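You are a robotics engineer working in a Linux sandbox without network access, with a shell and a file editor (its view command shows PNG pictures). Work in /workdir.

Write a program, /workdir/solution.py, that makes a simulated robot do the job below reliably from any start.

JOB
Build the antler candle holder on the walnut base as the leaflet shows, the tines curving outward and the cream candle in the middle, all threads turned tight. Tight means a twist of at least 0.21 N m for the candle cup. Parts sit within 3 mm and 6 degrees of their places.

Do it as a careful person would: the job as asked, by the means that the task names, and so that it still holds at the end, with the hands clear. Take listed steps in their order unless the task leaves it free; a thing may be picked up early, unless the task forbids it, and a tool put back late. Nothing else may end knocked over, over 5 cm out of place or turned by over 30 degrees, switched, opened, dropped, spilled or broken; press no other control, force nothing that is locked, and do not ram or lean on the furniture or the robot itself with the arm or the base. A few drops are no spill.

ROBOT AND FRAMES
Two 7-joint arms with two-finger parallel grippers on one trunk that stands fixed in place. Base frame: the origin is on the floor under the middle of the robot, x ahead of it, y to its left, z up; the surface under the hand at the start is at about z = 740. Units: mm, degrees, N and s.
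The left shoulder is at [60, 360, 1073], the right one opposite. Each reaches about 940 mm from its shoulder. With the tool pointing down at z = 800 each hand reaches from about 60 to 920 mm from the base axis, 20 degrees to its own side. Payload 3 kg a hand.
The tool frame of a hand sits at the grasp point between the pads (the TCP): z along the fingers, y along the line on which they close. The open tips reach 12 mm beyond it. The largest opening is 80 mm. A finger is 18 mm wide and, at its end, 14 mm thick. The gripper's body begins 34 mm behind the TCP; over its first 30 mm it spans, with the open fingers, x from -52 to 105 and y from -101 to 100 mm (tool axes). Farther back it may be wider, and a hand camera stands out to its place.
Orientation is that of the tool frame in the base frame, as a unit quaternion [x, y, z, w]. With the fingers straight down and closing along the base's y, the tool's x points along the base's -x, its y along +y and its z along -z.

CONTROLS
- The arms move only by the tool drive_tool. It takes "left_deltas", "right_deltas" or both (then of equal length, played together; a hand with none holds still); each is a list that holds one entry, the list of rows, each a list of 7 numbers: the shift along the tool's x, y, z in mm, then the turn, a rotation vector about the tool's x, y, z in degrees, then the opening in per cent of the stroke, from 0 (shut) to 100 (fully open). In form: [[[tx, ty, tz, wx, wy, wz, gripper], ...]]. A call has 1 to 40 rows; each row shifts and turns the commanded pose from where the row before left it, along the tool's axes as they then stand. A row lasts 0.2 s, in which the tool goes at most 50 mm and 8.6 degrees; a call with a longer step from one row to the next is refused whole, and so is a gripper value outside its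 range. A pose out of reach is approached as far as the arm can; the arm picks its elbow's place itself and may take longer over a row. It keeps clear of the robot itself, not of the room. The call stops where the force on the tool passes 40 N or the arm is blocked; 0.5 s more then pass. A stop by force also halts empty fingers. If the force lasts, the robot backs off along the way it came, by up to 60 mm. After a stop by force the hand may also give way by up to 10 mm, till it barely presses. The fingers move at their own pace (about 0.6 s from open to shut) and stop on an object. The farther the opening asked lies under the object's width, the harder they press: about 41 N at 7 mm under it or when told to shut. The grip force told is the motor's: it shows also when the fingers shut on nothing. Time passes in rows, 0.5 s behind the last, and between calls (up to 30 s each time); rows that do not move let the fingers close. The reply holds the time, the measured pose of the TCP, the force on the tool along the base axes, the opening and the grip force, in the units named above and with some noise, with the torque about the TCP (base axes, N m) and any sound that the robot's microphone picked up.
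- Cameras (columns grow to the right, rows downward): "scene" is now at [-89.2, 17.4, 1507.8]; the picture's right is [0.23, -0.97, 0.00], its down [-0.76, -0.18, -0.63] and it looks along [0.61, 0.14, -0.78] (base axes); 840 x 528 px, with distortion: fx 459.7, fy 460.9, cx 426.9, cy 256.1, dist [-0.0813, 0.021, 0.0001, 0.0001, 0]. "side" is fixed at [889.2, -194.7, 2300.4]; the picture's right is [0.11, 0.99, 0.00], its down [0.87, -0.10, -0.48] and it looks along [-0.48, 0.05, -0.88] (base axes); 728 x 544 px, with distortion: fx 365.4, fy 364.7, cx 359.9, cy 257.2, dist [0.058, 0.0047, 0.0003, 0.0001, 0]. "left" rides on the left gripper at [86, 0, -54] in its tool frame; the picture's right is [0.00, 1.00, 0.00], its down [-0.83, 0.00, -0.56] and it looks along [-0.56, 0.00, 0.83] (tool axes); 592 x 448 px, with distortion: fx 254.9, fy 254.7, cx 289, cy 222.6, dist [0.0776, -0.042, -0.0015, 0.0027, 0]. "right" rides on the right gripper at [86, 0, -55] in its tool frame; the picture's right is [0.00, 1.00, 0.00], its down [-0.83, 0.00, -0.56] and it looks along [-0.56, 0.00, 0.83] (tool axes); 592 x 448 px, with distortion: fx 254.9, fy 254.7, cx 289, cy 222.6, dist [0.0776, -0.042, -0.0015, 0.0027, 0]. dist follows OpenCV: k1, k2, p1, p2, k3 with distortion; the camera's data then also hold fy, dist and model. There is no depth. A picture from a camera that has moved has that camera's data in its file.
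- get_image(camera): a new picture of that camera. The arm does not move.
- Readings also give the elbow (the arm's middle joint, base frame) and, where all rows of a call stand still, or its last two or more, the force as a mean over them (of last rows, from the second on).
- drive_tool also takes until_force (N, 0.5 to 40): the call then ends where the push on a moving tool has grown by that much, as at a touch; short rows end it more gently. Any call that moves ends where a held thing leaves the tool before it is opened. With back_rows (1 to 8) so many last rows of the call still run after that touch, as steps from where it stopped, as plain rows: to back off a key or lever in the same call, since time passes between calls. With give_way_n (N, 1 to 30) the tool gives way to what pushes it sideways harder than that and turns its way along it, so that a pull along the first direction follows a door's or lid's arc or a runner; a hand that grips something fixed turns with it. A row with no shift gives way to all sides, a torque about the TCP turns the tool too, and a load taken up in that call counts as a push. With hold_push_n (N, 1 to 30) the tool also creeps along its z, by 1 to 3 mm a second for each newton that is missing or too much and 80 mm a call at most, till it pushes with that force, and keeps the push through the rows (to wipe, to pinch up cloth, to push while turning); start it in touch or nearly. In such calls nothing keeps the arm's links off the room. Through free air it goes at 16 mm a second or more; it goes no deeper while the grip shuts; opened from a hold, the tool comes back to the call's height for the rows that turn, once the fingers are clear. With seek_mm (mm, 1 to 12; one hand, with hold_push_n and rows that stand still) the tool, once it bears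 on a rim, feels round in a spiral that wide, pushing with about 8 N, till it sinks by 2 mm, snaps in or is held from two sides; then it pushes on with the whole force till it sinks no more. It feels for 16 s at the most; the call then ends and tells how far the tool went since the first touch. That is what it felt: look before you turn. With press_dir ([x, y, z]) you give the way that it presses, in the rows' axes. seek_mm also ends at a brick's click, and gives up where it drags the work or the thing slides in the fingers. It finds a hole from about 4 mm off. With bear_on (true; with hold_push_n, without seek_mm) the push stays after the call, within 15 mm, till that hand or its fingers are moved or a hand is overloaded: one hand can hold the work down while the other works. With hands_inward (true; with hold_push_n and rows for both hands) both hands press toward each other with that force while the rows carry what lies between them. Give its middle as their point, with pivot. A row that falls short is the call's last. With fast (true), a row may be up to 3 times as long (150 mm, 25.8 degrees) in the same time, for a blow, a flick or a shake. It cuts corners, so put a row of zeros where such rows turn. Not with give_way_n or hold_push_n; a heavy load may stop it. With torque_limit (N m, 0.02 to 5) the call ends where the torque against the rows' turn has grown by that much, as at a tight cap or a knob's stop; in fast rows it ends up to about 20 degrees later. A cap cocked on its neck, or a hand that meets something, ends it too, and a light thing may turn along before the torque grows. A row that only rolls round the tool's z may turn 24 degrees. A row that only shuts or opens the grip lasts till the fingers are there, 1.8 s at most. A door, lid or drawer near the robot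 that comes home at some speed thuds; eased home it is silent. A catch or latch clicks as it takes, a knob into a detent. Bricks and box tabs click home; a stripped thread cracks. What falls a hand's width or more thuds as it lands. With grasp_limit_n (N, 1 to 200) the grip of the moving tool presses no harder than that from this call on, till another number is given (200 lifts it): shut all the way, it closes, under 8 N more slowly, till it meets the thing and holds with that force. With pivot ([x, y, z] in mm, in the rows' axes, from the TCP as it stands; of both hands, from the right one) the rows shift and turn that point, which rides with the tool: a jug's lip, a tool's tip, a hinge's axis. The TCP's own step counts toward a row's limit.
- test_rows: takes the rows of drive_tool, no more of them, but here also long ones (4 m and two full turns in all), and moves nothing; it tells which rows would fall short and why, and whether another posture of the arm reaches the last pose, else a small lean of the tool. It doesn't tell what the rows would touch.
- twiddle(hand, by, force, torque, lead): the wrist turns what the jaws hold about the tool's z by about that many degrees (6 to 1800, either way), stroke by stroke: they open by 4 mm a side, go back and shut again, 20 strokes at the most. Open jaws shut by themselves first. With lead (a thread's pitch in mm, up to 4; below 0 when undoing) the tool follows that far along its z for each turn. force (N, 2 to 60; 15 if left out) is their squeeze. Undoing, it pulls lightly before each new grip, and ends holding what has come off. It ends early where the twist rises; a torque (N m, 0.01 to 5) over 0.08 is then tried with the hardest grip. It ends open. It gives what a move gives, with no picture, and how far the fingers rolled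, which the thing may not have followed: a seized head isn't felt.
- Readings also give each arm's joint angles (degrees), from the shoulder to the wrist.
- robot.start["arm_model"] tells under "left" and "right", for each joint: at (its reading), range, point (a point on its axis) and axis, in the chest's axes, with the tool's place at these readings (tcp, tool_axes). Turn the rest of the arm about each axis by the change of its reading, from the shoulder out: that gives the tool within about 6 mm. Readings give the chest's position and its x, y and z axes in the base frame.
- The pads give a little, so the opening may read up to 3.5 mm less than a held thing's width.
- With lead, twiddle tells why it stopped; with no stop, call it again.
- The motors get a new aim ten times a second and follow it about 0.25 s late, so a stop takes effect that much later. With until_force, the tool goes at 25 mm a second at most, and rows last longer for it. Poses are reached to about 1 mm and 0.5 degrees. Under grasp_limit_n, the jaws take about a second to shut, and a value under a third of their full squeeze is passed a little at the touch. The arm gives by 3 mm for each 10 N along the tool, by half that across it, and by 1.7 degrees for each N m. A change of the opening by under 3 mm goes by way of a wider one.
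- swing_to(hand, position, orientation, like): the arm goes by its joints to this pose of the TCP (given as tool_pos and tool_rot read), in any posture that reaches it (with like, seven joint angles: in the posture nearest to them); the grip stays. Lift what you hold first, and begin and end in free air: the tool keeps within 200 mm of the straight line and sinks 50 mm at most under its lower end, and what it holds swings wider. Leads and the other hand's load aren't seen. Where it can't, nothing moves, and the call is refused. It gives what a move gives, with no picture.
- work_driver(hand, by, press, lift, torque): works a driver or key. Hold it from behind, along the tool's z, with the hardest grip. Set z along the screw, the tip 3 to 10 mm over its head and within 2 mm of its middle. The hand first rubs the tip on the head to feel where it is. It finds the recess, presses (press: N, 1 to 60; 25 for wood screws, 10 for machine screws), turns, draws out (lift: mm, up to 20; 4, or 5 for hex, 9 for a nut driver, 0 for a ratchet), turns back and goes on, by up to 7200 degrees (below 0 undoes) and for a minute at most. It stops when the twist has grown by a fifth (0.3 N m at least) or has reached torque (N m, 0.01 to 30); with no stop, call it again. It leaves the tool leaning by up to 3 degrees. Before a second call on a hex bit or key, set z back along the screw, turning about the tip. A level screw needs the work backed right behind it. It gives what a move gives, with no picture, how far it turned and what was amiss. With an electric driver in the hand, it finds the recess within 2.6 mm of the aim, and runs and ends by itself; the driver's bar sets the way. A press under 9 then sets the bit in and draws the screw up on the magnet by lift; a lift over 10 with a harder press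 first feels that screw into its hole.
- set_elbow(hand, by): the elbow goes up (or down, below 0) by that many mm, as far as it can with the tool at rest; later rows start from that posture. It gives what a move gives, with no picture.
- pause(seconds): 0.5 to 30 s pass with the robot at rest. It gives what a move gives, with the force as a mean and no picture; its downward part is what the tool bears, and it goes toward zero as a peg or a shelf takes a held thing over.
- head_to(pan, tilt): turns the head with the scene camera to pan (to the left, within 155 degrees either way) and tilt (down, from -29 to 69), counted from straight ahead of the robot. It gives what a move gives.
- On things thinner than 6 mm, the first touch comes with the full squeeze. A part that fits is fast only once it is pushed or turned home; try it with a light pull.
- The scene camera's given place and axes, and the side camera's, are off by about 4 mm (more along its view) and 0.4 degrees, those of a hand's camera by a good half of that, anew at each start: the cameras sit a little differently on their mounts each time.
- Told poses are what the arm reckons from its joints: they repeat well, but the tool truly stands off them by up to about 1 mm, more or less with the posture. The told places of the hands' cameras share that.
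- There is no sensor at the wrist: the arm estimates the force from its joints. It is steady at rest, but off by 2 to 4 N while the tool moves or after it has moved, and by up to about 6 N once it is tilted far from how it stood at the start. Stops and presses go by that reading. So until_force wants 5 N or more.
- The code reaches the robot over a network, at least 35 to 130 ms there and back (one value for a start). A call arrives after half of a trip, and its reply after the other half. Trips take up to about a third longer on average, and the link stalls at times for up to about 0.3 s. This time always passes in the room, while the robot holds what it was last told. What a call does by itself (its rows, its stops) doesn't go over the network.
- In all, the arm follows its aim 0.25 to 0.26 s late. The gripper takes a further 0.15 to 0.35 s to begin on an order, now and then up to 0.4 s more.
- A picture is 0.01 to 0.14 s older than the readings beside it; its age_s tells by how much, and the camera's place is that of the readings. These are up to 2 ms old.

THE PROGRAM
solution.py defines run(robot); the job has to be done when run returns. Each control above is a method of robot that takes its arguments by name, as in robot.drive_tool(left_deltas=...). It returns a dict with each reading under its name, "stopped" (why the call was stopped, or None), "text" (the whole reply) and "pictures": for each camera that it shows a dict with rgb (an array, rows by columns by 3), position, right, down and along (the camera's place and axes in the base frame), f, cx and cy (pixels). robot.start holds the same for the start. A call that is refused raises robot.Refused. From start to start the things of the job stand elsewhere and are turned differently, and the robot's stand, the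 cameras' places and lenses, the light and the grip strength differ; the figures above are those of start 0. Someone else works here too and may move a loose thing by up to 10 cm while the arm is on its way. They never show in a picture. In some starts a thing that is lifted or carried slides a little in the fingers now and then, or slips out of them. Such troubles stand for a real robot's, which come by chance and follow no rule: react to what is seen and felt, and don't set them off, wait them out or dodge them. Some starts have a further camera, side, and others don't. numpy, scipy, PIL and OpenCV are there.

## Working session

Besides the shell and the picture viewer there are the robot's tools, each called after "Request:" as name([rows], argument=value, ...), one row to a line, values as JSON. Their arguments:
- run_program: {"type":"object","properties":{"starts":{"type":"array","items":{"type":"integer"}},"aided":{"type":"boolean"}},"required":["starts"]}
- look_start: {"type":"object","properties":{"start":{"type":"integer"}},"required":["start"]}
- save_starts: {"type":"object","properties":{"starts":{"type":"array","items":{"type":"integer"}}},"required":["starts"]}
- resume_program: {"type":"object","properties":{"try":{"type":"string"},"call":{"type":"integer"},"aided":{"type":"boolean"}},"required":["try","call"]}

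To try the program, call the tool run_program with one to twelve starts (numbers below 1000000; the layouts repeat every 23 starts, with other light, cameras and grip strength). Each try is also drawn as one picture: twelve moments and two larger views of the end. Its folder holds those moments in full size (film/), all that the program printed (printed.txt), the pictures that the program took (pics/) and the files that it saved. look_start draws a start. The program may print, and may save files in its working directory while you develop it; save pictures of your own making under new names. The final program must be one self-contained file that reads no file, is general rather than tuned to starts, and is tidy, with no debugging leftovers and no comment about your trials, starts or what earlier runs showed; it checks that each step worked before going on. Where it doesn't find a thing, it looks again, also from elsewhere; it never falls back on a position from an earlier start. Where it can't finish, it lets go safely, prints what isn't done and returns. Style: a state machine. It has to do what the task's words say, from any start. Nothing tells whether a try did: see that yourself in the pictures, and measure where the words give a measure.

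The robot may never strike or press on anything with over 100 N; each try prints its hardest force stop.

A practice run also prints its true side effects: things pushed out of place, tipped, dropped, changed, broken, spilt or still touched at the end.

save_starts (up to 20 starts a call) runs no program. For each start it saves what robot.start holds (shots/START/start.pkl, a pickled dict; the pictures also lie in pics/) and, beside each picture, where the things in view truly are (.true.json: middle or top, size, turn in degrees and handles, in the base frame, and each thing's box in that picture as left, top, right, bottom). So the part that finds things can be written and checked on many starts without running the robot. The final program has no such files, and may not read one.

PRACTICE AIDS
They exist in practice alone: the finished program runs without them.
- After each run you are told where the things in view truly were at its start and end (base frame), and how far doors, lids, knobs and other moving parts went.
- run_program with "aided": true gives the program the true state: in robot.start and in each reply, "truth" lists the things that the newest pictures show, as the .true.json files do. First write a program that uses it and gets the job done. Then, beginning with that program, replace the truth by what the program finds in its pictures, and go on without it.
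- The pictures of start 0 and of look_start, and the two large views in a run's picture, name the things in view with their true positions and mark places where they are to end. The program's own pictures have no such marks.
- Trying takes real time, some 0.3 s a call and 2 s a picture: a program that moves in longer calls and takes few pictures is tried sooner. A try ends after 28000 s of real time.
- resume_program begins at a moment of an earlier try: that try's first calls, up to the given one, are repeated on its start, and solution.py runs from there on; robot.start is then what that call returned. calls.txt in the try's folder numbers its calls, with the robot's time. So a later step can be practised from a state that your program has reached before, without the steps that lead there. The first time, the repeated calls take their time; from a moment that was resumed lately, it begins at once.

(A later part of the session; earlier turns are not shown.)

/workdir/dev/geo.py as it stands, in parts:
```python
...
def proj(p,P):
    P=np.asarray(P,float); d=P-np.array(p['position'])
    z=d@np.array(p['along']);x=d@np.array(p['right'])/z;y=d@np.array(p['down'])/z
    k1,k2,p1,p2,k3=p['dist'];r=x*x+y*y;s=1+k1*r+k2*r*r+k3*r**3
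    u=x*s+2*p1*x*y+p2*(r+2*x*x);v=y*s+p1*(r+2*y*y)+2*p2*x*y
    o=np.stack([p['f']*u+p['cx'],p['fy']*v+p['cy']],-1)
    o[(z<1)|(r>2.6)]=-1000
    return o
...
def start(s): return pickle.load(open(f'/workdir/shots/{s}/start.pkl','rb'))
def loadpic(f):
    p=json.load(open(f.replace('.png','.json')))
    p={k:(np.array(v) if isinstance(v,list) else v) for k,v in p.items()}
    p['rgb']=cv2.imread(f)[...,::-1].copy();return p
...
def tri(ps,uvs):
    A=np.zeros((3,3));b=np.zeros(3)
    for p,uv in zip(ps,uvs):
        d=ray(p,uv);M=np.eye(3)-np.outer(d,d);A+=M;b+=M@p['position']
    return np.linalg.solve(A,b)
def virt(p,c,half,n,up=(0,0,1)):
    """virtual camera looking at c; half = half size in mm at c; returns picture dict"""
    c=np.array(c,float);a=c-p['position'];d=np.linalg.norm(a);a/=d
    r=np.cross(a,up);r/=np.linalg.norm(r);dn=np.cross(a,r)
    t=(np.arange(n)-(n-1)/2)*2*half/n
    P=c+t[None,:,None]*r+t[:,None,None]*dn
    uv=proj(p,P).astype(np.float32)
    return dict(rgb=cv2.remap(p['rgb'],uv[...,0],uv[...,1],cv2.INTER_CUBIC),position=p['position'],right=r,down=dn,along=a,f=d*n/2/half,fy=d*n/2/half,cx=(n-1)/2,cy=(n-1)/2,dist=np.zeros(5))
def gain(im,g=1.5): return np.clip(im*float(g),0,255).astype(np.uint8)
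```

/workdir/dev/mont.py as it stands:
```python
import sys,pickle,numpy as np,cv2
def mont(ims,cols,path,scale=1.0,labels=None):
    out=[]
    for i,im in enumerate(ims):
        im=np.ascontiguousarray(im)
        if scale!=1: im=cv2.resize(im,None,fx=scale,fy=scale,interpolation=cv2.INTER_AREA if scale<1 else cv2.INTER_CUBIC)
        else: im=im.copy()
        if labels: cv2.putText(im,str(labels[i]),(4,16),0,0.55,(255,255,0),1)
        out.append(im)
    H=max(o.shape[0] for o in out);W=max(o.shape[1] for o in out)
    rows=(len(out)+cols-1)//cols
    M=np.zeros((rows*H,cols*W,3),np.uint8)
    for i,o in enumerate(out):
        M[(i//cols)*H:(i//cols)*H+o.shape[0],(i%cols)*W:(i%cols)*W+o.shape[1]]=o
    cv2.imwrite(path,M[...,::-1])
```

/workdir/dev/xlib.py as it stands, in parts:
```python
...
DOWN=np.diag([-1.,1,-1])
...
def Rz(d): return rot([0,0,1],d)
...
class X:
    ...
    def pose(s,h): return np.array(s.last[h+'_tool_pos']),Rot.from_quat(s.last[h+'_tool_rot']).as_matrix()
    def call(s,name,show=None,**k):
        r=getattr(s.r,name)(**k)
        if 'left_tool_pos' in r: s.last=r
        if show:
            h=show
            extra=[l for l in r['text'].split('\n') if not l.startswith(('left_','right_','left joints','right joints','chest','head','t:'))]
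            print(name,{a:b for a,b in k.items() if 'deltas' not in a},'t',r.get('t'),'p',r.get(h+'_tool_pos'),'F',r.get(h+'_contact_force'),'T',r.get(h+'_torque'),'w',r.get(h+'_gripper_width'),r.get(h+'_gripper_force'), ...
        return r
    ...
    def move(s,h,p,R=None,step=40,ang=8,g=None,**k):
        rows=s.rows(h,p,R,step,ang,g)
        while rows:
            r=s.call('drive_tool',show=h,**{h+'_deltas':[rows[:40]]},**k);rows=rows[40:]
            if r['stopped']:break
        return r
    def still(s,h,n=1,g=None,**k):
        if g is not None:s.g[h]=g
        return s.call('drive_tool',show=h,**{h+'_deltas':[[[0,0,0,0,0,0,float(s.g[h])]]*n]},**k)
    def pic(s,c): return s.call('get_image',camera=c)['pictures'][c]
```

View /workdir/v/a.png

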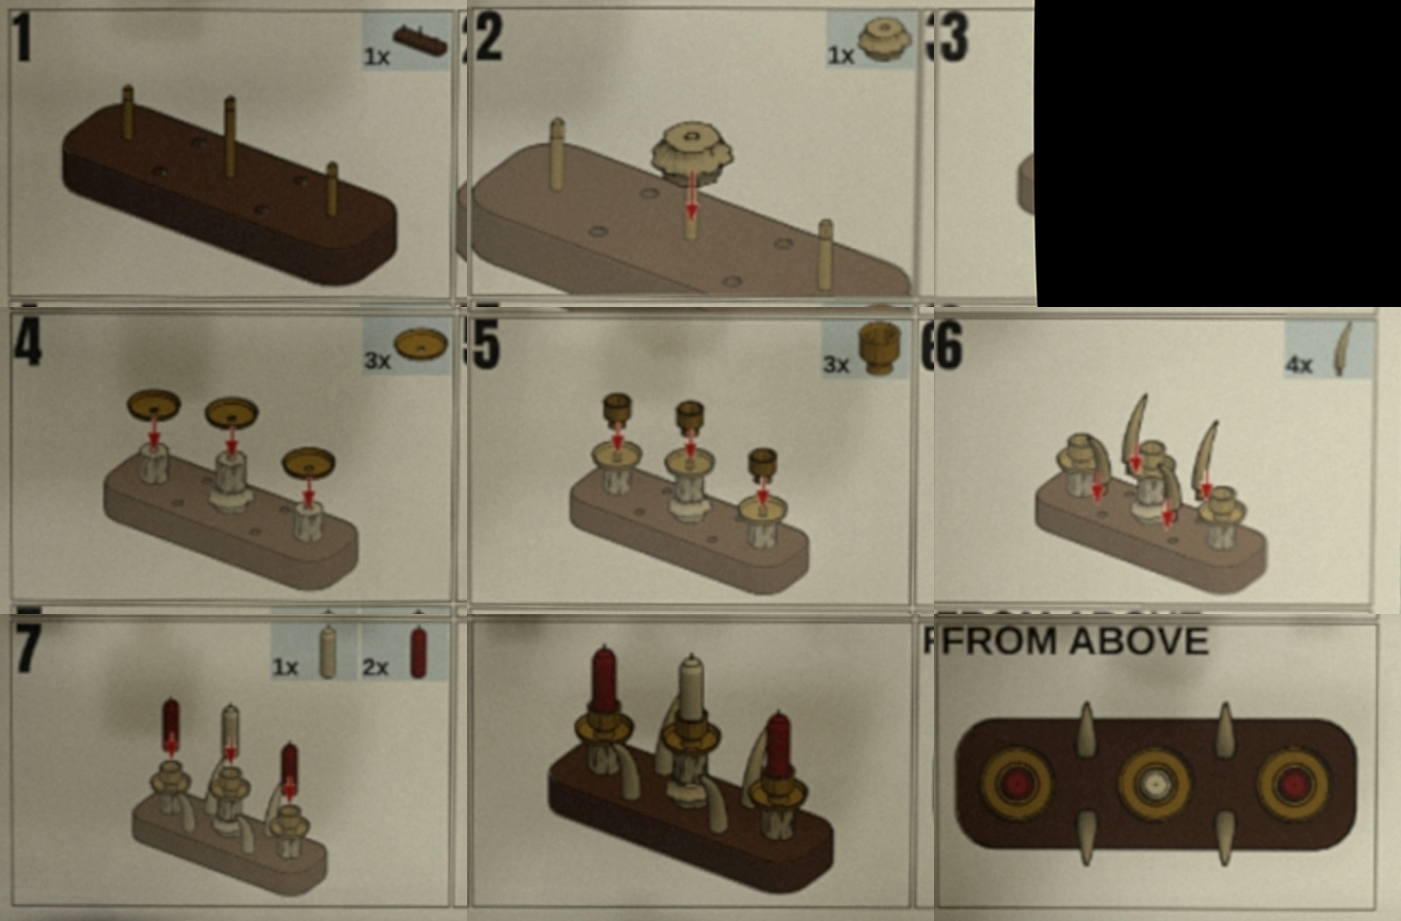

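View /workdir/v/b.png

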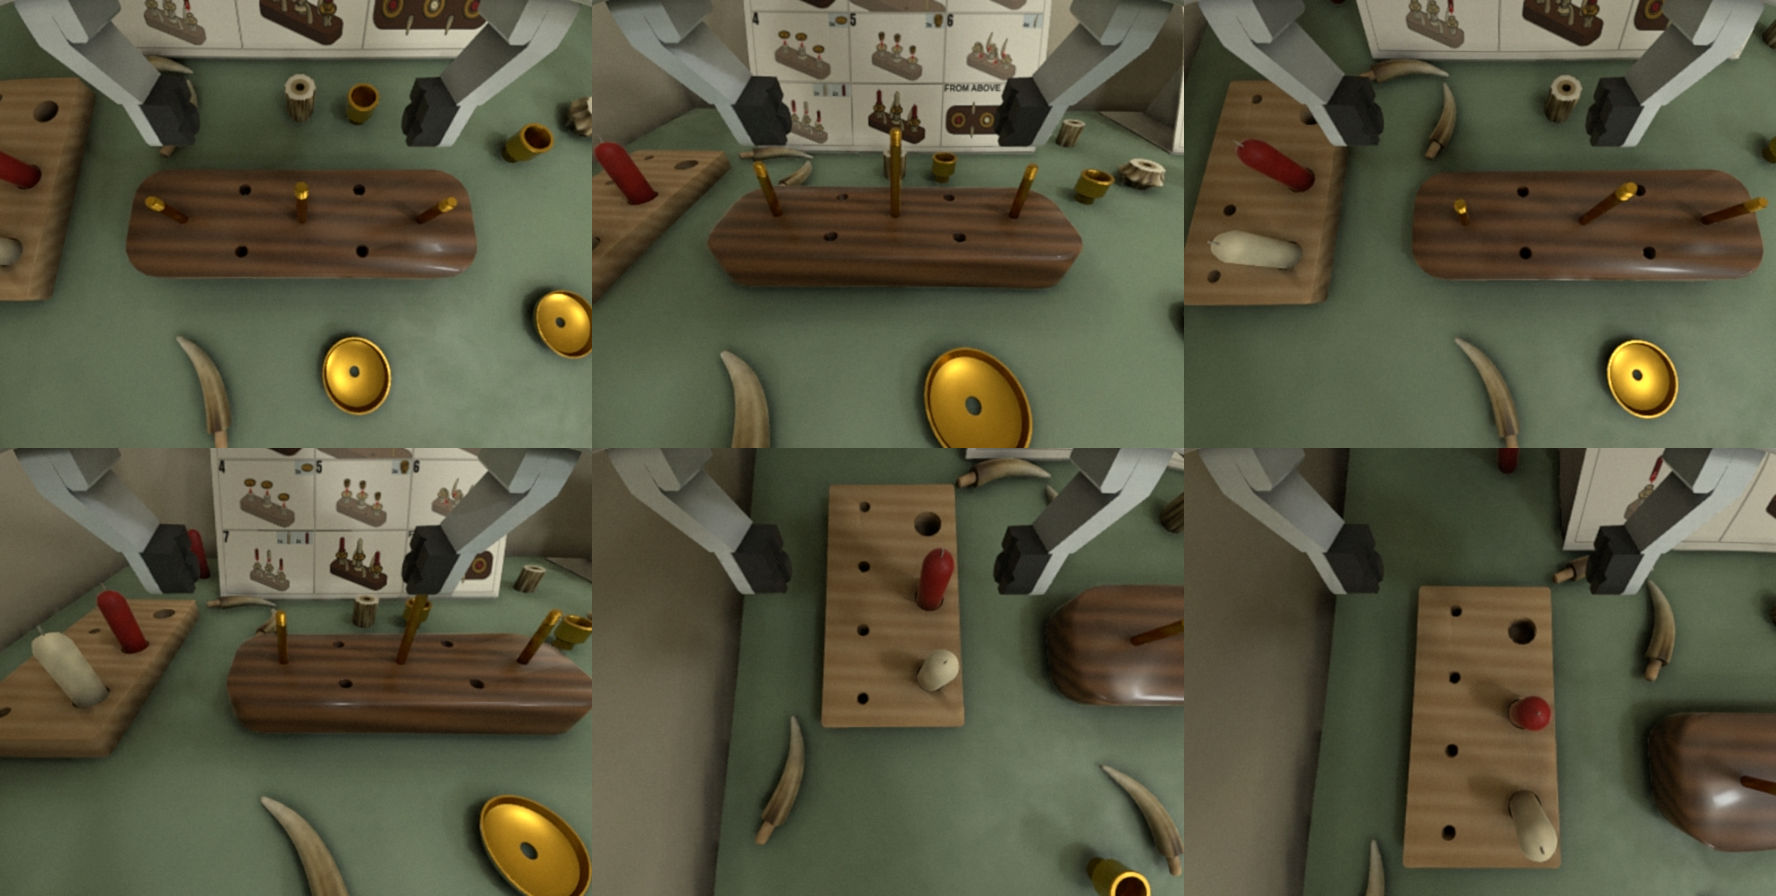

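```bash
cd /workdir; python3 -c "
import sys;sys.path.insert(0,'dev')
from mont import *
from geo import *
P=[loadpic(f) for f in sorted(glob.glob('runs/004_start0/pics/*left.png'))[1:]]
Q=[loadpic(f) for f in sorted(glob.glob('runs/004_start0/pics/*right.png'))[1:]]
ims=[]
def add(p,c,h): ims.append(gain(virt(p,c,h,330)['rgb'],1.7))
for i in (15,18,19): add(P[i],[486,199,746],55)
add(P[31],[624,217,820],25);add(P[10],[624,117,835],25)
for i in (20,23,24): add(P[i],[446,237,756],30)
add(P[25],[498,71,745],35);add(P[28],[498,71,745],35)
for i in (0,1,6): add(Q[i],[744,-187,753],30)
for i in (3,6): add(Q[i],[543,-212,757],30)
add(Q[6],[540,-114,745],35);add(Q[7],[624,17,805],35);add(Q[6],[700,-100,756],30);add(P[9],[595,67,775],15);add(P[31],[599,370,790],45)
mont(ims,5,'v/a.png')
"
```

```text
(no output)
```

View /workdir/v/a.png

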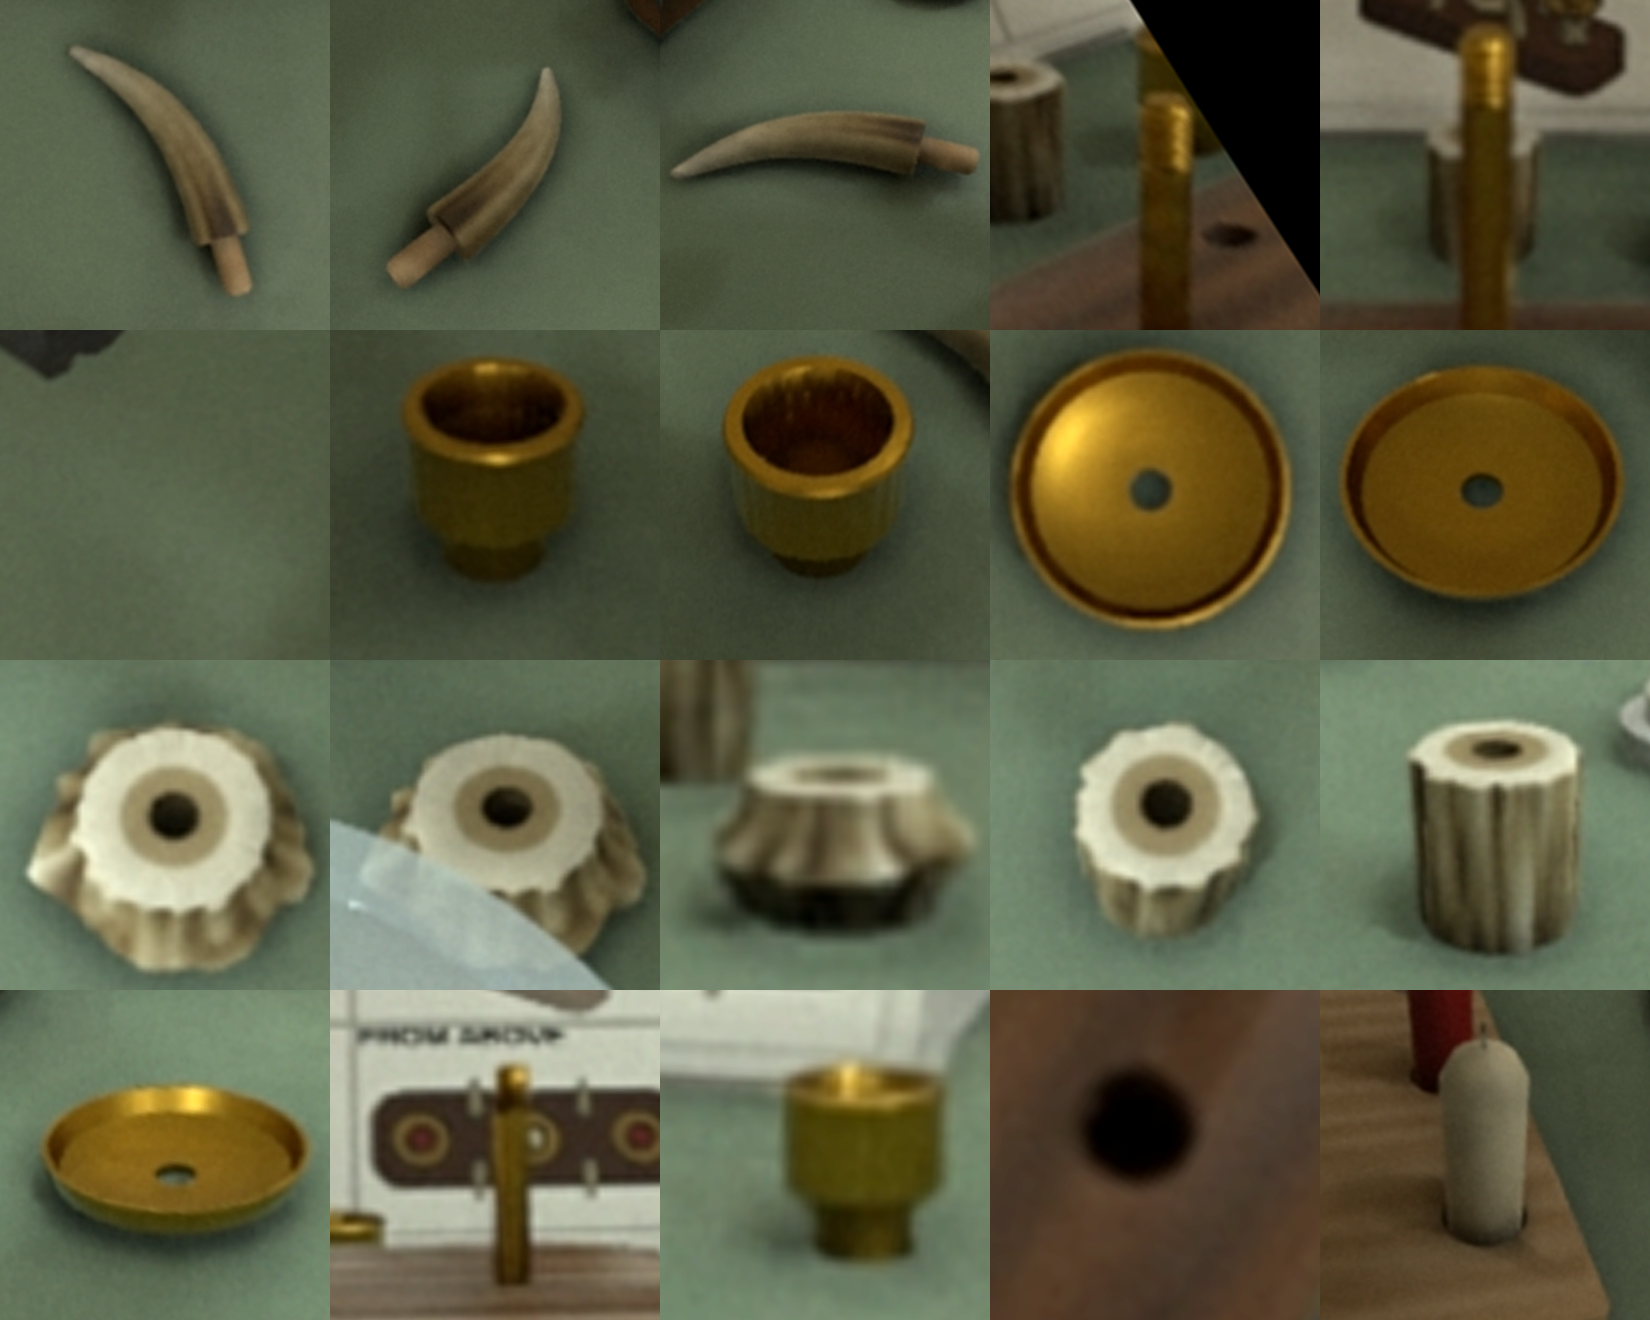

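```bash
cd /workdir; cat > dev/m1.py <<'E'
import sys;sys.path.insert(0,'dev')
from mont import *
from geo import *
from scipy.optimize import least_squares
from scipy.spatial.transform import Rotation as Rot
P=[loadpic(f) for f in sorted(glob.glob('runs/004_start0/pics/*left.png'))[1:]]
def dark(p,c,r=5):
    c=np.array(c,float)
    for it in range(3):
        h=14;res=.25
        t=np.arange(-h,h+.01,res);X,Y=np.meshgrid(t,t,indexing='ij')
        uv=proj(p,c+np.stack([X,Y,0*X],-1)).astype(np.float32)
        g=cv2.remap(p['rgb'].astype(np.float32)[...,0],uv[...,0],uv[...,1],cv2.INTER_LINEAR)
        if uv.min()<0 or uv[...,0].max()>591: return None
        th=(np.median(g)+np.percentile(g,3))/2
        n,l,st,ce=cv2.connectedComponentsWithStats((g<th).astype(np.uint8))
        k=1+np.argmax(st[1:,4]);c=c+[ce[k][1]*res-h,ce[k][0]*res-h,0]
    d=2*np.sqrt(st[k,4]/np.pi)*res
    return (proj(p,c[None])[0],d) if abs(d-2*r)<1.5 else None
H=[[624+a*29,117+b*50,775] for a in(-1,1) for b in(-1,1)]
obs=[]
for i in range(9,15):
    for j,h in enumerate(H):
        o=dark(P[i],h)
        if o: obs.append((i,j,o[0]));print(i,j,round(o[1],2),end='; ')
print()
for j in range(4):
    print(tri([P[i] for i,k,u in obs if k==j],[u for i,k,u in obs if k==j]).round(2))
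for x in (588,642,696,750):
    oo=[(i,dark(P[i],[x,425,765])) for i in (30,31,32,33,11)];oo=[o for o in oo if o[1]]
    print(len(oo),tri([P[i] for i,o in oo],[o[0] for i,o in oo]).round(2),[round(o[1],1) for i,o in oo])
def uv(X,Y): return (591-X%592,447-Y%448)
print(tri([P[9],P[10],P[11],P[12]],[uv(152,203),uv(760,167),uv(1460,205),uv(281,614)]))
print(tri([P[9],P[10],P[11]],[uv(302,188),uv(896,131),uv(1630,189)]))
print(tri([P[30],P[32]],[uv(822,726),uv(1404,866)]),tri([P[30],P[32]],[uv(830,486),uv(1421,588)]),tri([P[30],P[32]],[uv(954,485),uv(1550,587)]))
E
python3 dev/m1.py
cat > dev/e3.py <<'E'
def run(robot):
    x=X(robot);t0=time.time()
    x.move('left',[400,350,1000],DOWN)
    h='right'
    def put(src,zg,w,stud,top,yaw=0,off=(0,0)):
        R=Rz(yaw)@DOWN
        x.move(h,[*src,900],R,g=min(100,(w+16)/.8));x.move(h,[*src,zg+30],R);x.pic(h);x.move(h,[*src,zg],R,step=15);x.pic(h)
        x.still(h,1,g=0);x.pic(h)
        x.move(h,[*src,900],R);s=np.array(stud)+off
        x.move(h,[*s,900],R);x.move(h,[*s,top+zg-740+4],R,step=15);x.pic(h)
        x.move(h,[*s,top+zg-740-8],R,step=2,until_force=6)
        x.still(h,3,hold_push_n=8,seek_mm=5);x.pic(h)
    def rel(w):
        x.still(h,1,g=min(100,(w+16)/.8));p,R=x.pose(h);x.move(h,[p[0],p[1],900],R)
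    put([761,119],764,30,[624,17],827,0,(1.5,1));rel(30)
    put([540,-114],753.5,56,[624,17],827,0,(1,-1));rel(56)
    put([744,-187],755,48,[624,117],853,60,(0,0));rel(48)
    put([543,-212],764,30,[624,117],853,0,(0,0));rel(30)
    put([498,71],753.5,56,[624,117],853,0,(0,0));rel(56)
    x.move(h,[600,-100,900],DOWN);x.pic(h);x.pic('scene')
    print('real',time.time()-t0)
E
sed -i "s/,'q',r.get(h+'_joint angles'),r.get('stopped'),extra,list(r.get('pictures',{})))/,r.get('stopped') or '',extra or '')/; s/print(name,{a:b for a,b in k.items() if 'deltas' not in a},/print(name[:5],{a:b for a,b in k.items() if 'deltas' not in a} or '',/" dev/xlib.py
cat dev/xlib.py dev/e3.py > solution.py
```

```text
9 0 10.07; 9 1 9.87; 9 2 9.91; 9 3 9.82; 10 0 10.1; 10 1 10.36; 10 2 10.65; 10 3 11.26; 11 0 10.37; 11 1 10.07; 11 2 8.81; 11 3 9.77; 12 0 10.58; 12 1 10.0; 12 2 9.97; 12 3 10.41; 13 0 9.78; 13 1 10.29; 13 2 9.77; 14 0 10.64; 14 1 11.02; 14 2 10.82; 
[596.37  66.91 783.02]
[596.2  167.4  782.95]
[650.27  66.42 783.77]
[650.34 166.87 782.97]
4 [582.05 427.82 766.65] [np.float64(9.2), np.float64(9.9), np.float64(9.9), np.float64(10.4)]
5 [640.22 427.64 766.91] [np.float64(9.9), np.float64(10.6), np.float64(9.6), np.float64(9.9), np.float64(10.5)]
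5 [704.08 427.15 762.15] [np.float64(10.2), np.float64(10.1), np.float64(9.3), np.float64(10.3), np.float64(11.0)]
5 [756.68 426.64 767.51] [np.float64(9.9), np.float64(10.5), np.float64(9.5), np.float64(10.2), np.float64(10.3)]
[623.42787644 217.00191877 828.37514628]
[623.66469825 116.71876121 854.73433737]
[560.36482519 459.30841502 766.21374036] [775.59786867 456.89599211 770.96167024] [778.5249364  344.30520763 768.30046696]
```

Request:
run_program(starts=[0], aided=true)

```text
start 0: the program ran to its end; ended at 118 s after 84 calls; force stops 4, the hardest at 48 N; side effects: none; picture: runs/005_start0/film.png
truly, at the start (base frame, mm): walnut base middle [624.0, 117.0, 797.0], turned -90.0 degrees; knobbly antler crown middle [744.0, -187.0, 753.0], turned 103.0 degrees; antler sleeve middle [761.0, 119.0, 757.0], turned -1.0 degrees; drip pan middle [540.0, -114.0, 745.0], turned -68.0 degrees; candle middle [669.0, 370.0, 783.0], turned 90.0 degrees; antler sleeve middle [866.0, -158.0, 757.0], turned 159.0 degrees; drip pan middle [353.0, -5.0, 745.0], turned 91.0 degrees; candle middle [599.0, 370.0, 783.0], turned 90.0 degrees; antler sleeve middle [543.0, -212.0, 757.0], turned -150.0 degrees; drip pan middle [498.0, 71.0, 745.0], turned 77.0 degrees; candle middle [923.0, 380.0, 778.0], turned 170.0 degrees; antler tine middle [486.0, 199.0, 746.0], turned -89.0 degrees; antler tine middle [519.0, 495.0, 746.0], turned -129.0 degrees; antler tine middle [746.0, 249.0, 746.0], turned -127.0 degrees; antler tine middle [803.0, 291.0, 746.0], turned -142.0 degrees; candle cup middle [393.0, 188.0, 756.0], turned -50.0 degrees
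truly, at the end (base frame, mm): walnut base middle [623.0, 115.0, 797.0], turned -90.0 degrees; knobbly antler crown middle [744.0, -187.0, 753.0], turned 103.0 degrees; antler sleeve middle [761.0, 119.0, 757.0], turned -1.0 degrees; drip pan middle [623.0, 15.0, 785.0], turned -67.0 degrees; candle middle [669.0, 370.0, 783.0], turned 90.0 degrees; antler sleeve middle [866.0, -158.0, 757.0], turned 159.0 degrees; drip pan middle [353.0, -5.0, 745.0], turned 91.0 degrees; candle middle [599.0, 370.0, 783.0], turned 90.0 degrees; antler sleeve middle [623.0, 115.0, 797.0], turned -149.0 degrees; drip pan middle [623.0, 115.0, 819.0], turned 77.0 degrees; candle middle [923.0, 380.0, 778.0], turned 170.0 degrees; antler tine middle [486.0, 199.0, 746.0], turned -89.0 degrees; antler tine middle [519.0, 495.0, 746.0], turned -129.0 degrees; antler tine middle [746.0, 249.0, 746.0], turned -127.0 degrees; antler tine middle [803.0, 291.0, 746.0], turned -142.0 degrees; candle cup middle [393.0, 188.0, 756.0], turned -50.0 degrees
w 45.6 0.0  ['stops so far: 4, the hardest at 48 N']
drive  t 95.5 p [624.1, 114.2, 900.2] F [-0.6, 1.1, -0.7] T [-0.08, -0.22, 0.04] w 45.6 0.1  ['stops so far: 4, the hardest at 48 N']
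drive  t 97.0 p [497.6, 70.7, 899.5] F [-0.9, 1.1, -0.7] T [-0.06, -0.23, 0.1] w 71.7 0.1  ['stops so far: 4, the hardest at 48 N']
drive  t 98.2 p [497.6, 71.7, 785.4] F [0.5, 0.7, 0.0] T [-0.06, -0.1, 0.03] w 71.7 0.0  ['stops so far: 4, the hardest at 48 N']
drive  t 99.6 p [497.6, 71.4, 752.8] F [-0.1, 0.2, -0.1] T [0.12, -0.19, 0.03] w 71.7 0.0  ['stops so far: 4, the hardest at 48 N']
drive  t 101.5 p [497.8, 70.6, 752.4] F [0.5, 1.1, -0.8] T [-0.12, -0.1, -0.04] w 53.1 41.2  ['stops so far: 4, the hardest at 48 N']
drive  t 103.1 p [496.9, 71.1, 900.1] F [0.2, 0.5, -1.4] T [-0.02, -0.05, 0.1] w 53.1 41.5  ['stops so far: 4, the hardest at 48 N']
drive  t 104.5 p [624.6, 116.9, 900.5] F [1.6, 0.8, -1.0] T [-0.08, 0.02, 0.07] w 53.1 40.6  ['stops so far: 4, the hardest at 48 N']
drive  t 105.7 p [624.6, 117.9, 870.3] F [1.0, -0.1, -0.4] T [0.04, -0.03, 0.03] w 53.1 41.1  ['stops so far: 4, the hardest at 48 N']
drive {'until_force': 6} t 107.3 p [624.1, 117.4, 865.6] F [1.2, 0.9, 0.0] T [0.02, -0.01, 0.08] w 53.1 41.2 stopped in row 4 (right hand): the force on the tool changed by as much as was asked; the commanded pose now lies on the row's line, as far along as the tool got ['stops so far: 4, the hardest at 48 N', "stopped in row 4 (right hand): the force on the tool changed by as much as was asked; the commanded pose now lies on the row's line, as far along as the tool got"]
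drive {'hold_push_n': 8, 'seek_mm': 5} t 113.8 p [622.2, 114.4, 826.5] F [0.6, 0.2, 2.7] T [0.06, -0.09, 0.0] w 53.1 40.7 stopped in row 3 (right hand): it sank and bears again, or is held from two sides; the commanded pose is now the measured one ['the right tool went since the first touch: [-2.0, -3.3, -39.3]', 'stops so far: 4, the hardest at 48 N', 'stopped in row 3 (right hand): it sank and bears again, or is held from two sides; the commanded pose is now the measured one']
drive  t 115.2 p [622.2, 114.3, 826.4] F [0.9, 0.5, 0.6] T [0.04, -0.14, 0.01] w 72.3 0.0  ['stops so far: 4, the hardest at 48 N']
drive  t 116.2 p [621.9, 114.2, 900.0] F [0.0, 0.8, -0.7] T [-0.06, -0.21, -0.02] w 72.3 0.1  ['stops so far: 4, the hardest at 48 N']
drive  t 118.1 p [600.7, -99.5, 899.6] F [0.5, 0.9, -0.7] T [-0.05, 0.0, 0.11] w 72.3 0.1  ['stops so far: 4, the hardest at 48 N']
real 248.7977204322815
```

```bash
cd /workdir; grep -E "until|seek|real| 4[0-9]\.[0-9]  $" runs/005*/printed.txt | cut -c1-420 | grep -E "until|seek|real"
```

```text
drive {'until_force': 6} t 14.1 p [625.9, 17.9, 843.1] F [0.0, 0.8, 0.1] T [0.04, -0.28, 0.0] w 0.0 29.7  
drive {'hold_push_n': 8, 'seek_mm': 5} t 18.1 p [624.9, 22.0, 838.5] F [0.4, 0.5, -1.0] T [-0.02, -0.19, 0.09] w 6.0 4.4 stopped in row 3 (right hand): the force on the tool passed its limit at 40 N (the readings are from after the stop); the commanded pose is now the measured one ['the right tool went since the first touch: [-1.1, 4.1, 0.1]', 'stops so far: 1, the hardest at 40 N', 'stopped in row 3 (right hand): th
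drive {'until_force': 6} t 33.9 p [624.7, 15.6, 831.8] F [-0.1, 0.4, -0.8] T [0.05, -0.15, 0.07] w 54.3 41.1  ['stops so far: 1, the hardest at 40 N']
drive {'hold_push_n': 8, 'seek_mm': 5} t 39.6 p [624.8, 15.6, 794.8] F [-0.7, 0.6, 0.9] T [-0.07, -0.12, 0.15] w 54.0 40.6 stopped in row 3 (right hand): it sank and bears again, or is held from two sides; the commanded pose is now the measured one ['the right tool went since the first touch: [-0.6, -0.3, -15.3]', 'stops so far: 1, the hardest at 40 N', 'stopped in row 3 (right hand): it sank and bears again, or is h
drive {'until_force': 6} t 58.5 p [625.1, 117.4, 864.9] F [0.9, 0.2, -0.9] T [-0.14, -0.03, 0.0] w 0.0 29.8 stopped in row 7 (right hand): the force on the tool changed by as much as was asked; the commanded pose now lies on the row's line, as far along as the tool got ['stops so far: 3, the hardest at 48 N', "stopped in row 7 (right hand): the force on the tool changed by as much as was asked; the commanded pose now
drive {'hold_push_n': 8, 'seek_mm': 5} t 66.5 p [620.5, 123.5, 864.9] F [1.7, 0.8, 6.0] T [-0.2, -0.09, 0.02] w 6.6 0.0 stopped in row 3 (right hand): the force on the tool passed its limit at 40 N (the readings are from after the stop); the commanded pose is now the measured one ['the right tool went since the first touch: [-4.7, 6.0, 0.1]', 'stops so far: 4, the hardest at 48 N', 'stopped in row 3 (right hand): the
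drive {'until_force': 6} t 84.2 p [623.8, 117.0, 868.7] F [0.9, 2.2, -0.7] T [-0.22, -0.05, 0.13] w 29.7 40.9  ['stops so far: 4, the hardest at 48 N']
drive {'hold_push_n': 8, 'seek_mm': 5} t 92.8 p [623.4, 114.4, 817.9] F [-0.8, -0.3, -0.5] T [0.0, -0.12, 0.08] w 29.7 40.6 stopped in row 3 (right hand): it sank and bears again, or is held from two sides; the commanded pose is now the measured one ['the right tool went since the first touch: [-0.6, -2.5, 0.0]', 'stops so far: 4, the hardest at 48 N', 'stopped in row 3 (right hand): it sank and bears again, or is he
drive {'until_force': 6} t 107.3 p [624.1, 117.4, 865.6] F [1.2, 0.9, 0.0] T [0.02, -0.01, 0.08] w 53.1 41.2 stopped in row 4 (right hand): the force on the tool changed by as much as was asked; the commanded pose now lies on the row's line, as far along as the tool got ['stops so far: 4, the hardest at 48 N', "stopped in row 4 (right hand): the force on the tool changed by as much as was asked; the commanded pose no
drive {'hold_push_n': 8, 'seek_mm': 5} t 113.8 p [622.2, 114.4, 826.5] F [0.6, 0.2, 2.7] T [0.06, -0.09, 0.0] w 53.1 40.7 stopped in row 3 (right hand): it sank and bears again, or is held from two sides; the commanded pose is now the measured one ['the right tool went since the first touch: [-2.0, -3.3, -39.3]', 'stops so far: 4, the hardest at 48 N', 'stopped in row 3 (right hand): it sank and bears again, or is he
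real 248.7977204322815
```

```bash
cd /workdir; sed -n '2,6p;14,17p;24,28p;34,40p' runs/005*/printed.txt | cut -c1-330; python3 -c "
import sys;sys.path.insert(0,'dev')
from mont import *
from geo import *
fs=sorted(glob.glob('runs/005_start0/pics/*right.png'))[1:]
P=[loadpic(f) for f in fs]
mont([gain(P[i]['rgb'][::-1,::-1][:300,100:500],1.5) for i in (5,7,8,2,15,17,18,19)],4,'v/b.png')
im=cv2.imread(sorted(glob.glob('runs/005_start0/film/*'))[5]);print(im.shape)
"; ls -l --time-style=full-iso runs/005*/pics | head -8; ls runs/005*/film
```

```text
drive  t 3.8 p [724.8, 95.4, 913.3] F [-1.4, 1.1, -0.3] T [-0.01, -0.18, 0.01] w 45.9 0.0  ['right hand out of reach, approached as far as the arm can: row 8 (row 8: the arm is stretched; short by 6.0 mm and 0.0 degrees)']
drive  t 4.6 p [725.2, 95.4, 910.1] F [0.7, 0.7, 0.2] T [-0.08, 0.01, 0.14] w 45.9 0.0  ['right hand out of reach, approached as far as the arm can: row 1 (row 1: the arm is stretched; short by 29.0 mm and 0.0 degrees)']
drive  t 5.6 p [725.0, 95.5, 903.0] F [-0.4, -0.4, -0.1] T [0.13, -0.1, -0.02] w 45.9 0.0  ['right hand out of reach, approached as far as the arm can: row 1 (row 1: the arm is stretched; short by 8.0 mm and 0.0 degrees)']
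drive  t 7.6 p [725.1, 95.5, 903.3] F [-0.5, -0.2, 0.0] T [0.11, -0.24, 0.05] w 0.0 29.2  
drive  t 8.6 p [725.1, 95.5, 903.3] F [-0.3, -0.1, -0.2] T [0.11, -0.19, 0.09] w 0.0 29.0  ['right hand out of reach, approached as far as the arm can: row 1 (row 1: the arm is stretched; short by 21.0 mm and 0.0 degrees)']
drive  t 23.4 p [539.1, -114.7, 783.2] F [-0.7, 1.3, 0.7] T [-0.05, -0.19, 0.03] w 71.7 0.0  ['stops so far: 1, the hardest at 40 N']
drive  t 24.6 p [539.9, -113.9, 754.0] F [-0.5, 0.7, -0.1] T [0.0, -0.23, 0.0] w 71.7 0.1  ['stops so far: 1, the hardest at 40 N']
drive  t 26.4 p [539.8, -113.9, 753.7] F [0.6, 0.6, -0.1] T [-0.05, 0.01, 0.03] w 54.3 40.9  ['stops so far: 1, the hardest at 40 N']
drive  t 28.0 p [540.5, -114.9, 899.6] F [0.2, 1.8, -1.2] T [-0.1, -0.03, 0.1] w 54.0 41.2  ['stops so far: 1, the hardest at 40 N']
drive  t 45.1 p [744.2, -186.4, 900.7] F [0.0, 1.1, -0.3] T [-0.1, -0.18, 0.09] w 64.2 0.2  ['stops so far: 1, the hardest at 40 N']
drive  t 46.7 p [746.6, -188.2, 807.2] F [-0.1, 1.9, 3.3] T [-0.44, 0.01, -0.09] w 64.2 0.0 stopped in row 3 (right hand): the force on the tool passed its limit at 40 N (the readings are from after the stop); the commanded pose is now the measured one ['stops so far: 2, the hardest at 40 N', 'stopped in row 3 (right hand): the 
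drive  t 48.1 p [748.3, -186.0, 805.1] F [-0.4, 2.3, -1.7] T [-0.13, -0.1, 0.0] w 64.2 0.0 stopped in row 4 (right hand): the force on the tool passed its limit at 48 N (the readings are from after the stop); the commanded pose is now the measured one ['stops so far: 3, the hardest at 48 N', 'stopped in row 4 (right hand): the f
drive  t 49.9 p [748.4, -188.6, 803.5] F [0.0, 0.6, 0.0] T [0.11, -0.18, 0.05] w 0.0 29.8  ['stops so far: 3, the hardest at 48 N']
drive  t 52.0 p [744.6, -186.1, 899.3] F [-0.7, 0.3, -0.1] T [0.06, -0.19, 0.07] w 0.0 29.5  ['stops so far: 3, the hardest at 48 N']
drive  t 70.2 p [621.4, 123.7, 899.2] F [-0.4, -1.1, 0.2] T [0.25, -0.12, -0.02] w 63.6 0.0  ['stops so far: 4, the hardest at 48 N']
drive  t 72.6 p [542.1, -212.1, 898.7] F [-0.1, 1.0, -0.1] T [0.03, -0.23, 0.07] w 45.6 0.1  ['stops so far: 4, the hardest at 48 N']
drive  t 73.9 p [542.8, -212.0, 795.0] F [-0.5, 0.7, 0.2] T [-0.06, -0.14, 0.05] w 45.6 0.0  ['stops so far: 4, the hardest at 48 N']
drive  t 75.2 p [542.6, -212.1, 763.5] F [-0.6, 0.7, 1.4] T [-0.03, -0.18, 0.02] w 45.6 0.0  ['stops so far: 4, the hardest at 48 N']
drive  t 76.8 p [542.7, -212.1, 763.7] F [0.3, 1.6, 0.4] T [0.01, -0.13, 0.03] w 29.7 41.1  ['stops so far: 4, the hardest at 48 N']
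drive  t 78.5 p [543.3, -212.4, 899.3] F [-0.8, 0.6, -0.3] T [-0.01, -0.22, -0.07] w 29.7 41.2  ['stops so far: 4, the hardest at 48 N']
drive  t 81.0 p [624.6, 117.2, 901.5] F [0.4, 0.4, -0.4] T [-0.04, -0.07, 0.06] w 29.7 41.3  ['stops so far: 4, the hardest at 48 N']
(400, 640, 3)
total 9832
-rw-r--r-- 1 agent agent    269 1970-01-01 00:00:00.000000000 +0000 000_left.json
-rw-r--r-- 1 agent agent 279072 1970-01-01 00:00:00.000000000 +0000 000_left.png
-rw-r--r-- 1 agent agent    273 1970-01-01 00:00:00.000000000 +0000 000_right.json
-rw-r--r-- 1 agent agent 306556 1970-01-01 00:00:00.000000000 +0000 000_right.png
-rw-r--r-- 1 agent agent    270 1970-01-01 00:00:00.000000000 +0000 000_scene.json
-rw-r--r-- 1 agent agent 642718 1970-01-01 00:00:00.000000000 +0000 000_scene.png
-rw-r--r-- 1 agent agent    272 1970-01-01 00:00:00.000000000 +0000 000_side.json
00_0s.png
01_12s.png
02_18s.png
03_30s.png
04_45s.png
05_59s.png
06_66s.png
07_79s.png
08_93s.png
09_105s.png
10_114s.png
11_118s.png
```

View /workdir/v/b.png

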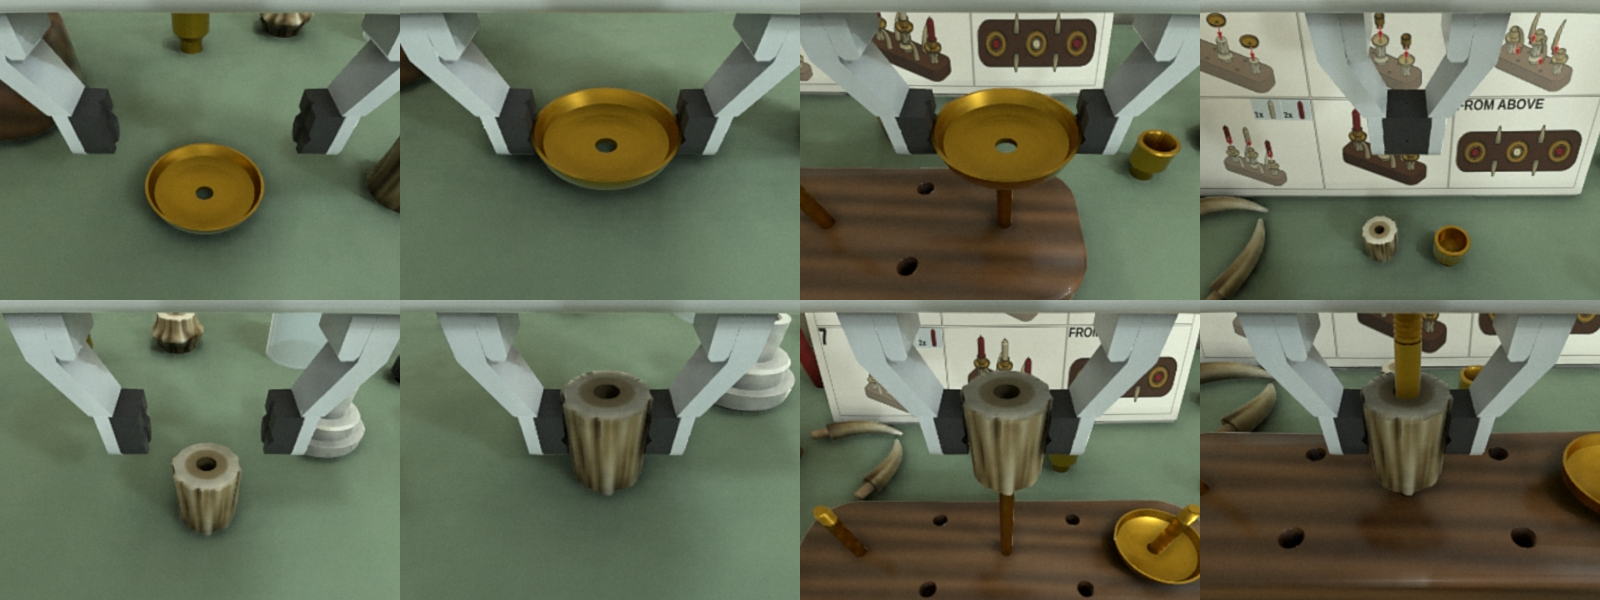

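```bash
cd /workdir; python3 -c "
import sys;sys.path.insert(0,'dev')
from mont import *
from geo import *
from scipy.spatial.transform import Rotation as Rot
np.set_printoptions(suppress=True,precision=2,linewidth=150)
ims=[];A={'left':[],'right':[]}
for s in range(40):
  d=start(s)
  for h in A:
    p=d['pictures'][h];R=Rot.from_quat(d[h+'_tool_rot']).as_matrix()
    c=R.T@(p['position']-d[h+'_tool_pos']);C=R.T@np.stack([p['right'],p['down'],p['along']],1)
    C0=np.array([[0,1,0],[-.8267,0,-.5627],[-.5627,0,.8267]]).T
    A[h].append(np.r_[c,Rot.from_matrix(C0.T@C).as_rotvec(degrees=True),p['cx'],p['cy'],p['dist'][0]*100])
    if s<4: print(s,h,A[h][-1]); im=gain(p['rgb'][280:,:],1.5); im=cv2.resize(im,None,fx=1.5,fy=1.5,interpolation=cv2.INTER_CUBIC)
    if s<4:
      for sy in(-1,1):
        for q in ([9,40*sy,12],[9,40*sy,-6],[-9,40*sy,12],[9,54*sy,12]):
          u=proj(p,(np.array(d[h+'_tool_pos'])+R@q)[None])[0];cv2.circle(im,(int((u[0]+.5)*1.5),int((u[1]-280+.5)*1.5)),1,(255,0,0),-1)
      ims.append(im)
for h in A: print(np.mean(A[h],0),np.std(A[h],0))
mont(ims,2,'v/a.png')
"
```

```text
0 left [ 85.7    0.3  -55.8    0.    -0.     0.03 289.   222.6    7.76]
0 right [ 85.31  -1.14 -53.43  -0.04   0.02   0.13 289.   222.6    7.76]
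1 left [ 85.8    0.37 -56.    -0.02  -0.1    0.08 289.   222.6    7.76]
1 right [ 84.9   -1.4  -53.2   -0.05  -0.1    0.02 289.   222.6    7.76]
2 left [ 86.     0.2  -55.9   -0.09   0.02   0.   289.   222.6    7.76]
2 right [ 85.8   -0.82 -53.7   -0.02  -0.07   0.03 289.   222.6    7.76]
3 left [ 85.2    0.2  -55.9   -0.01  -0.07   0.07 289.   222.6    7.76]
3 right [ 86.7    0.1  -53.4    0.06  -0.07   0.04 289.   222.6    7.76]
[ 85.62   0.01 -55.8    0.02   0.     0.   289.   222.6    7.76] [0.32 0.33 0.23 0.06 0.06 0.05 0.   0.   0.  ]
[ 85.81  -0.09 -53.52   0.02  -0.01  -0.   289.   222.6    7.76] [0.84 0.83 0.26 0.05 0.06 0.05 0.   0.   0.  ]
```

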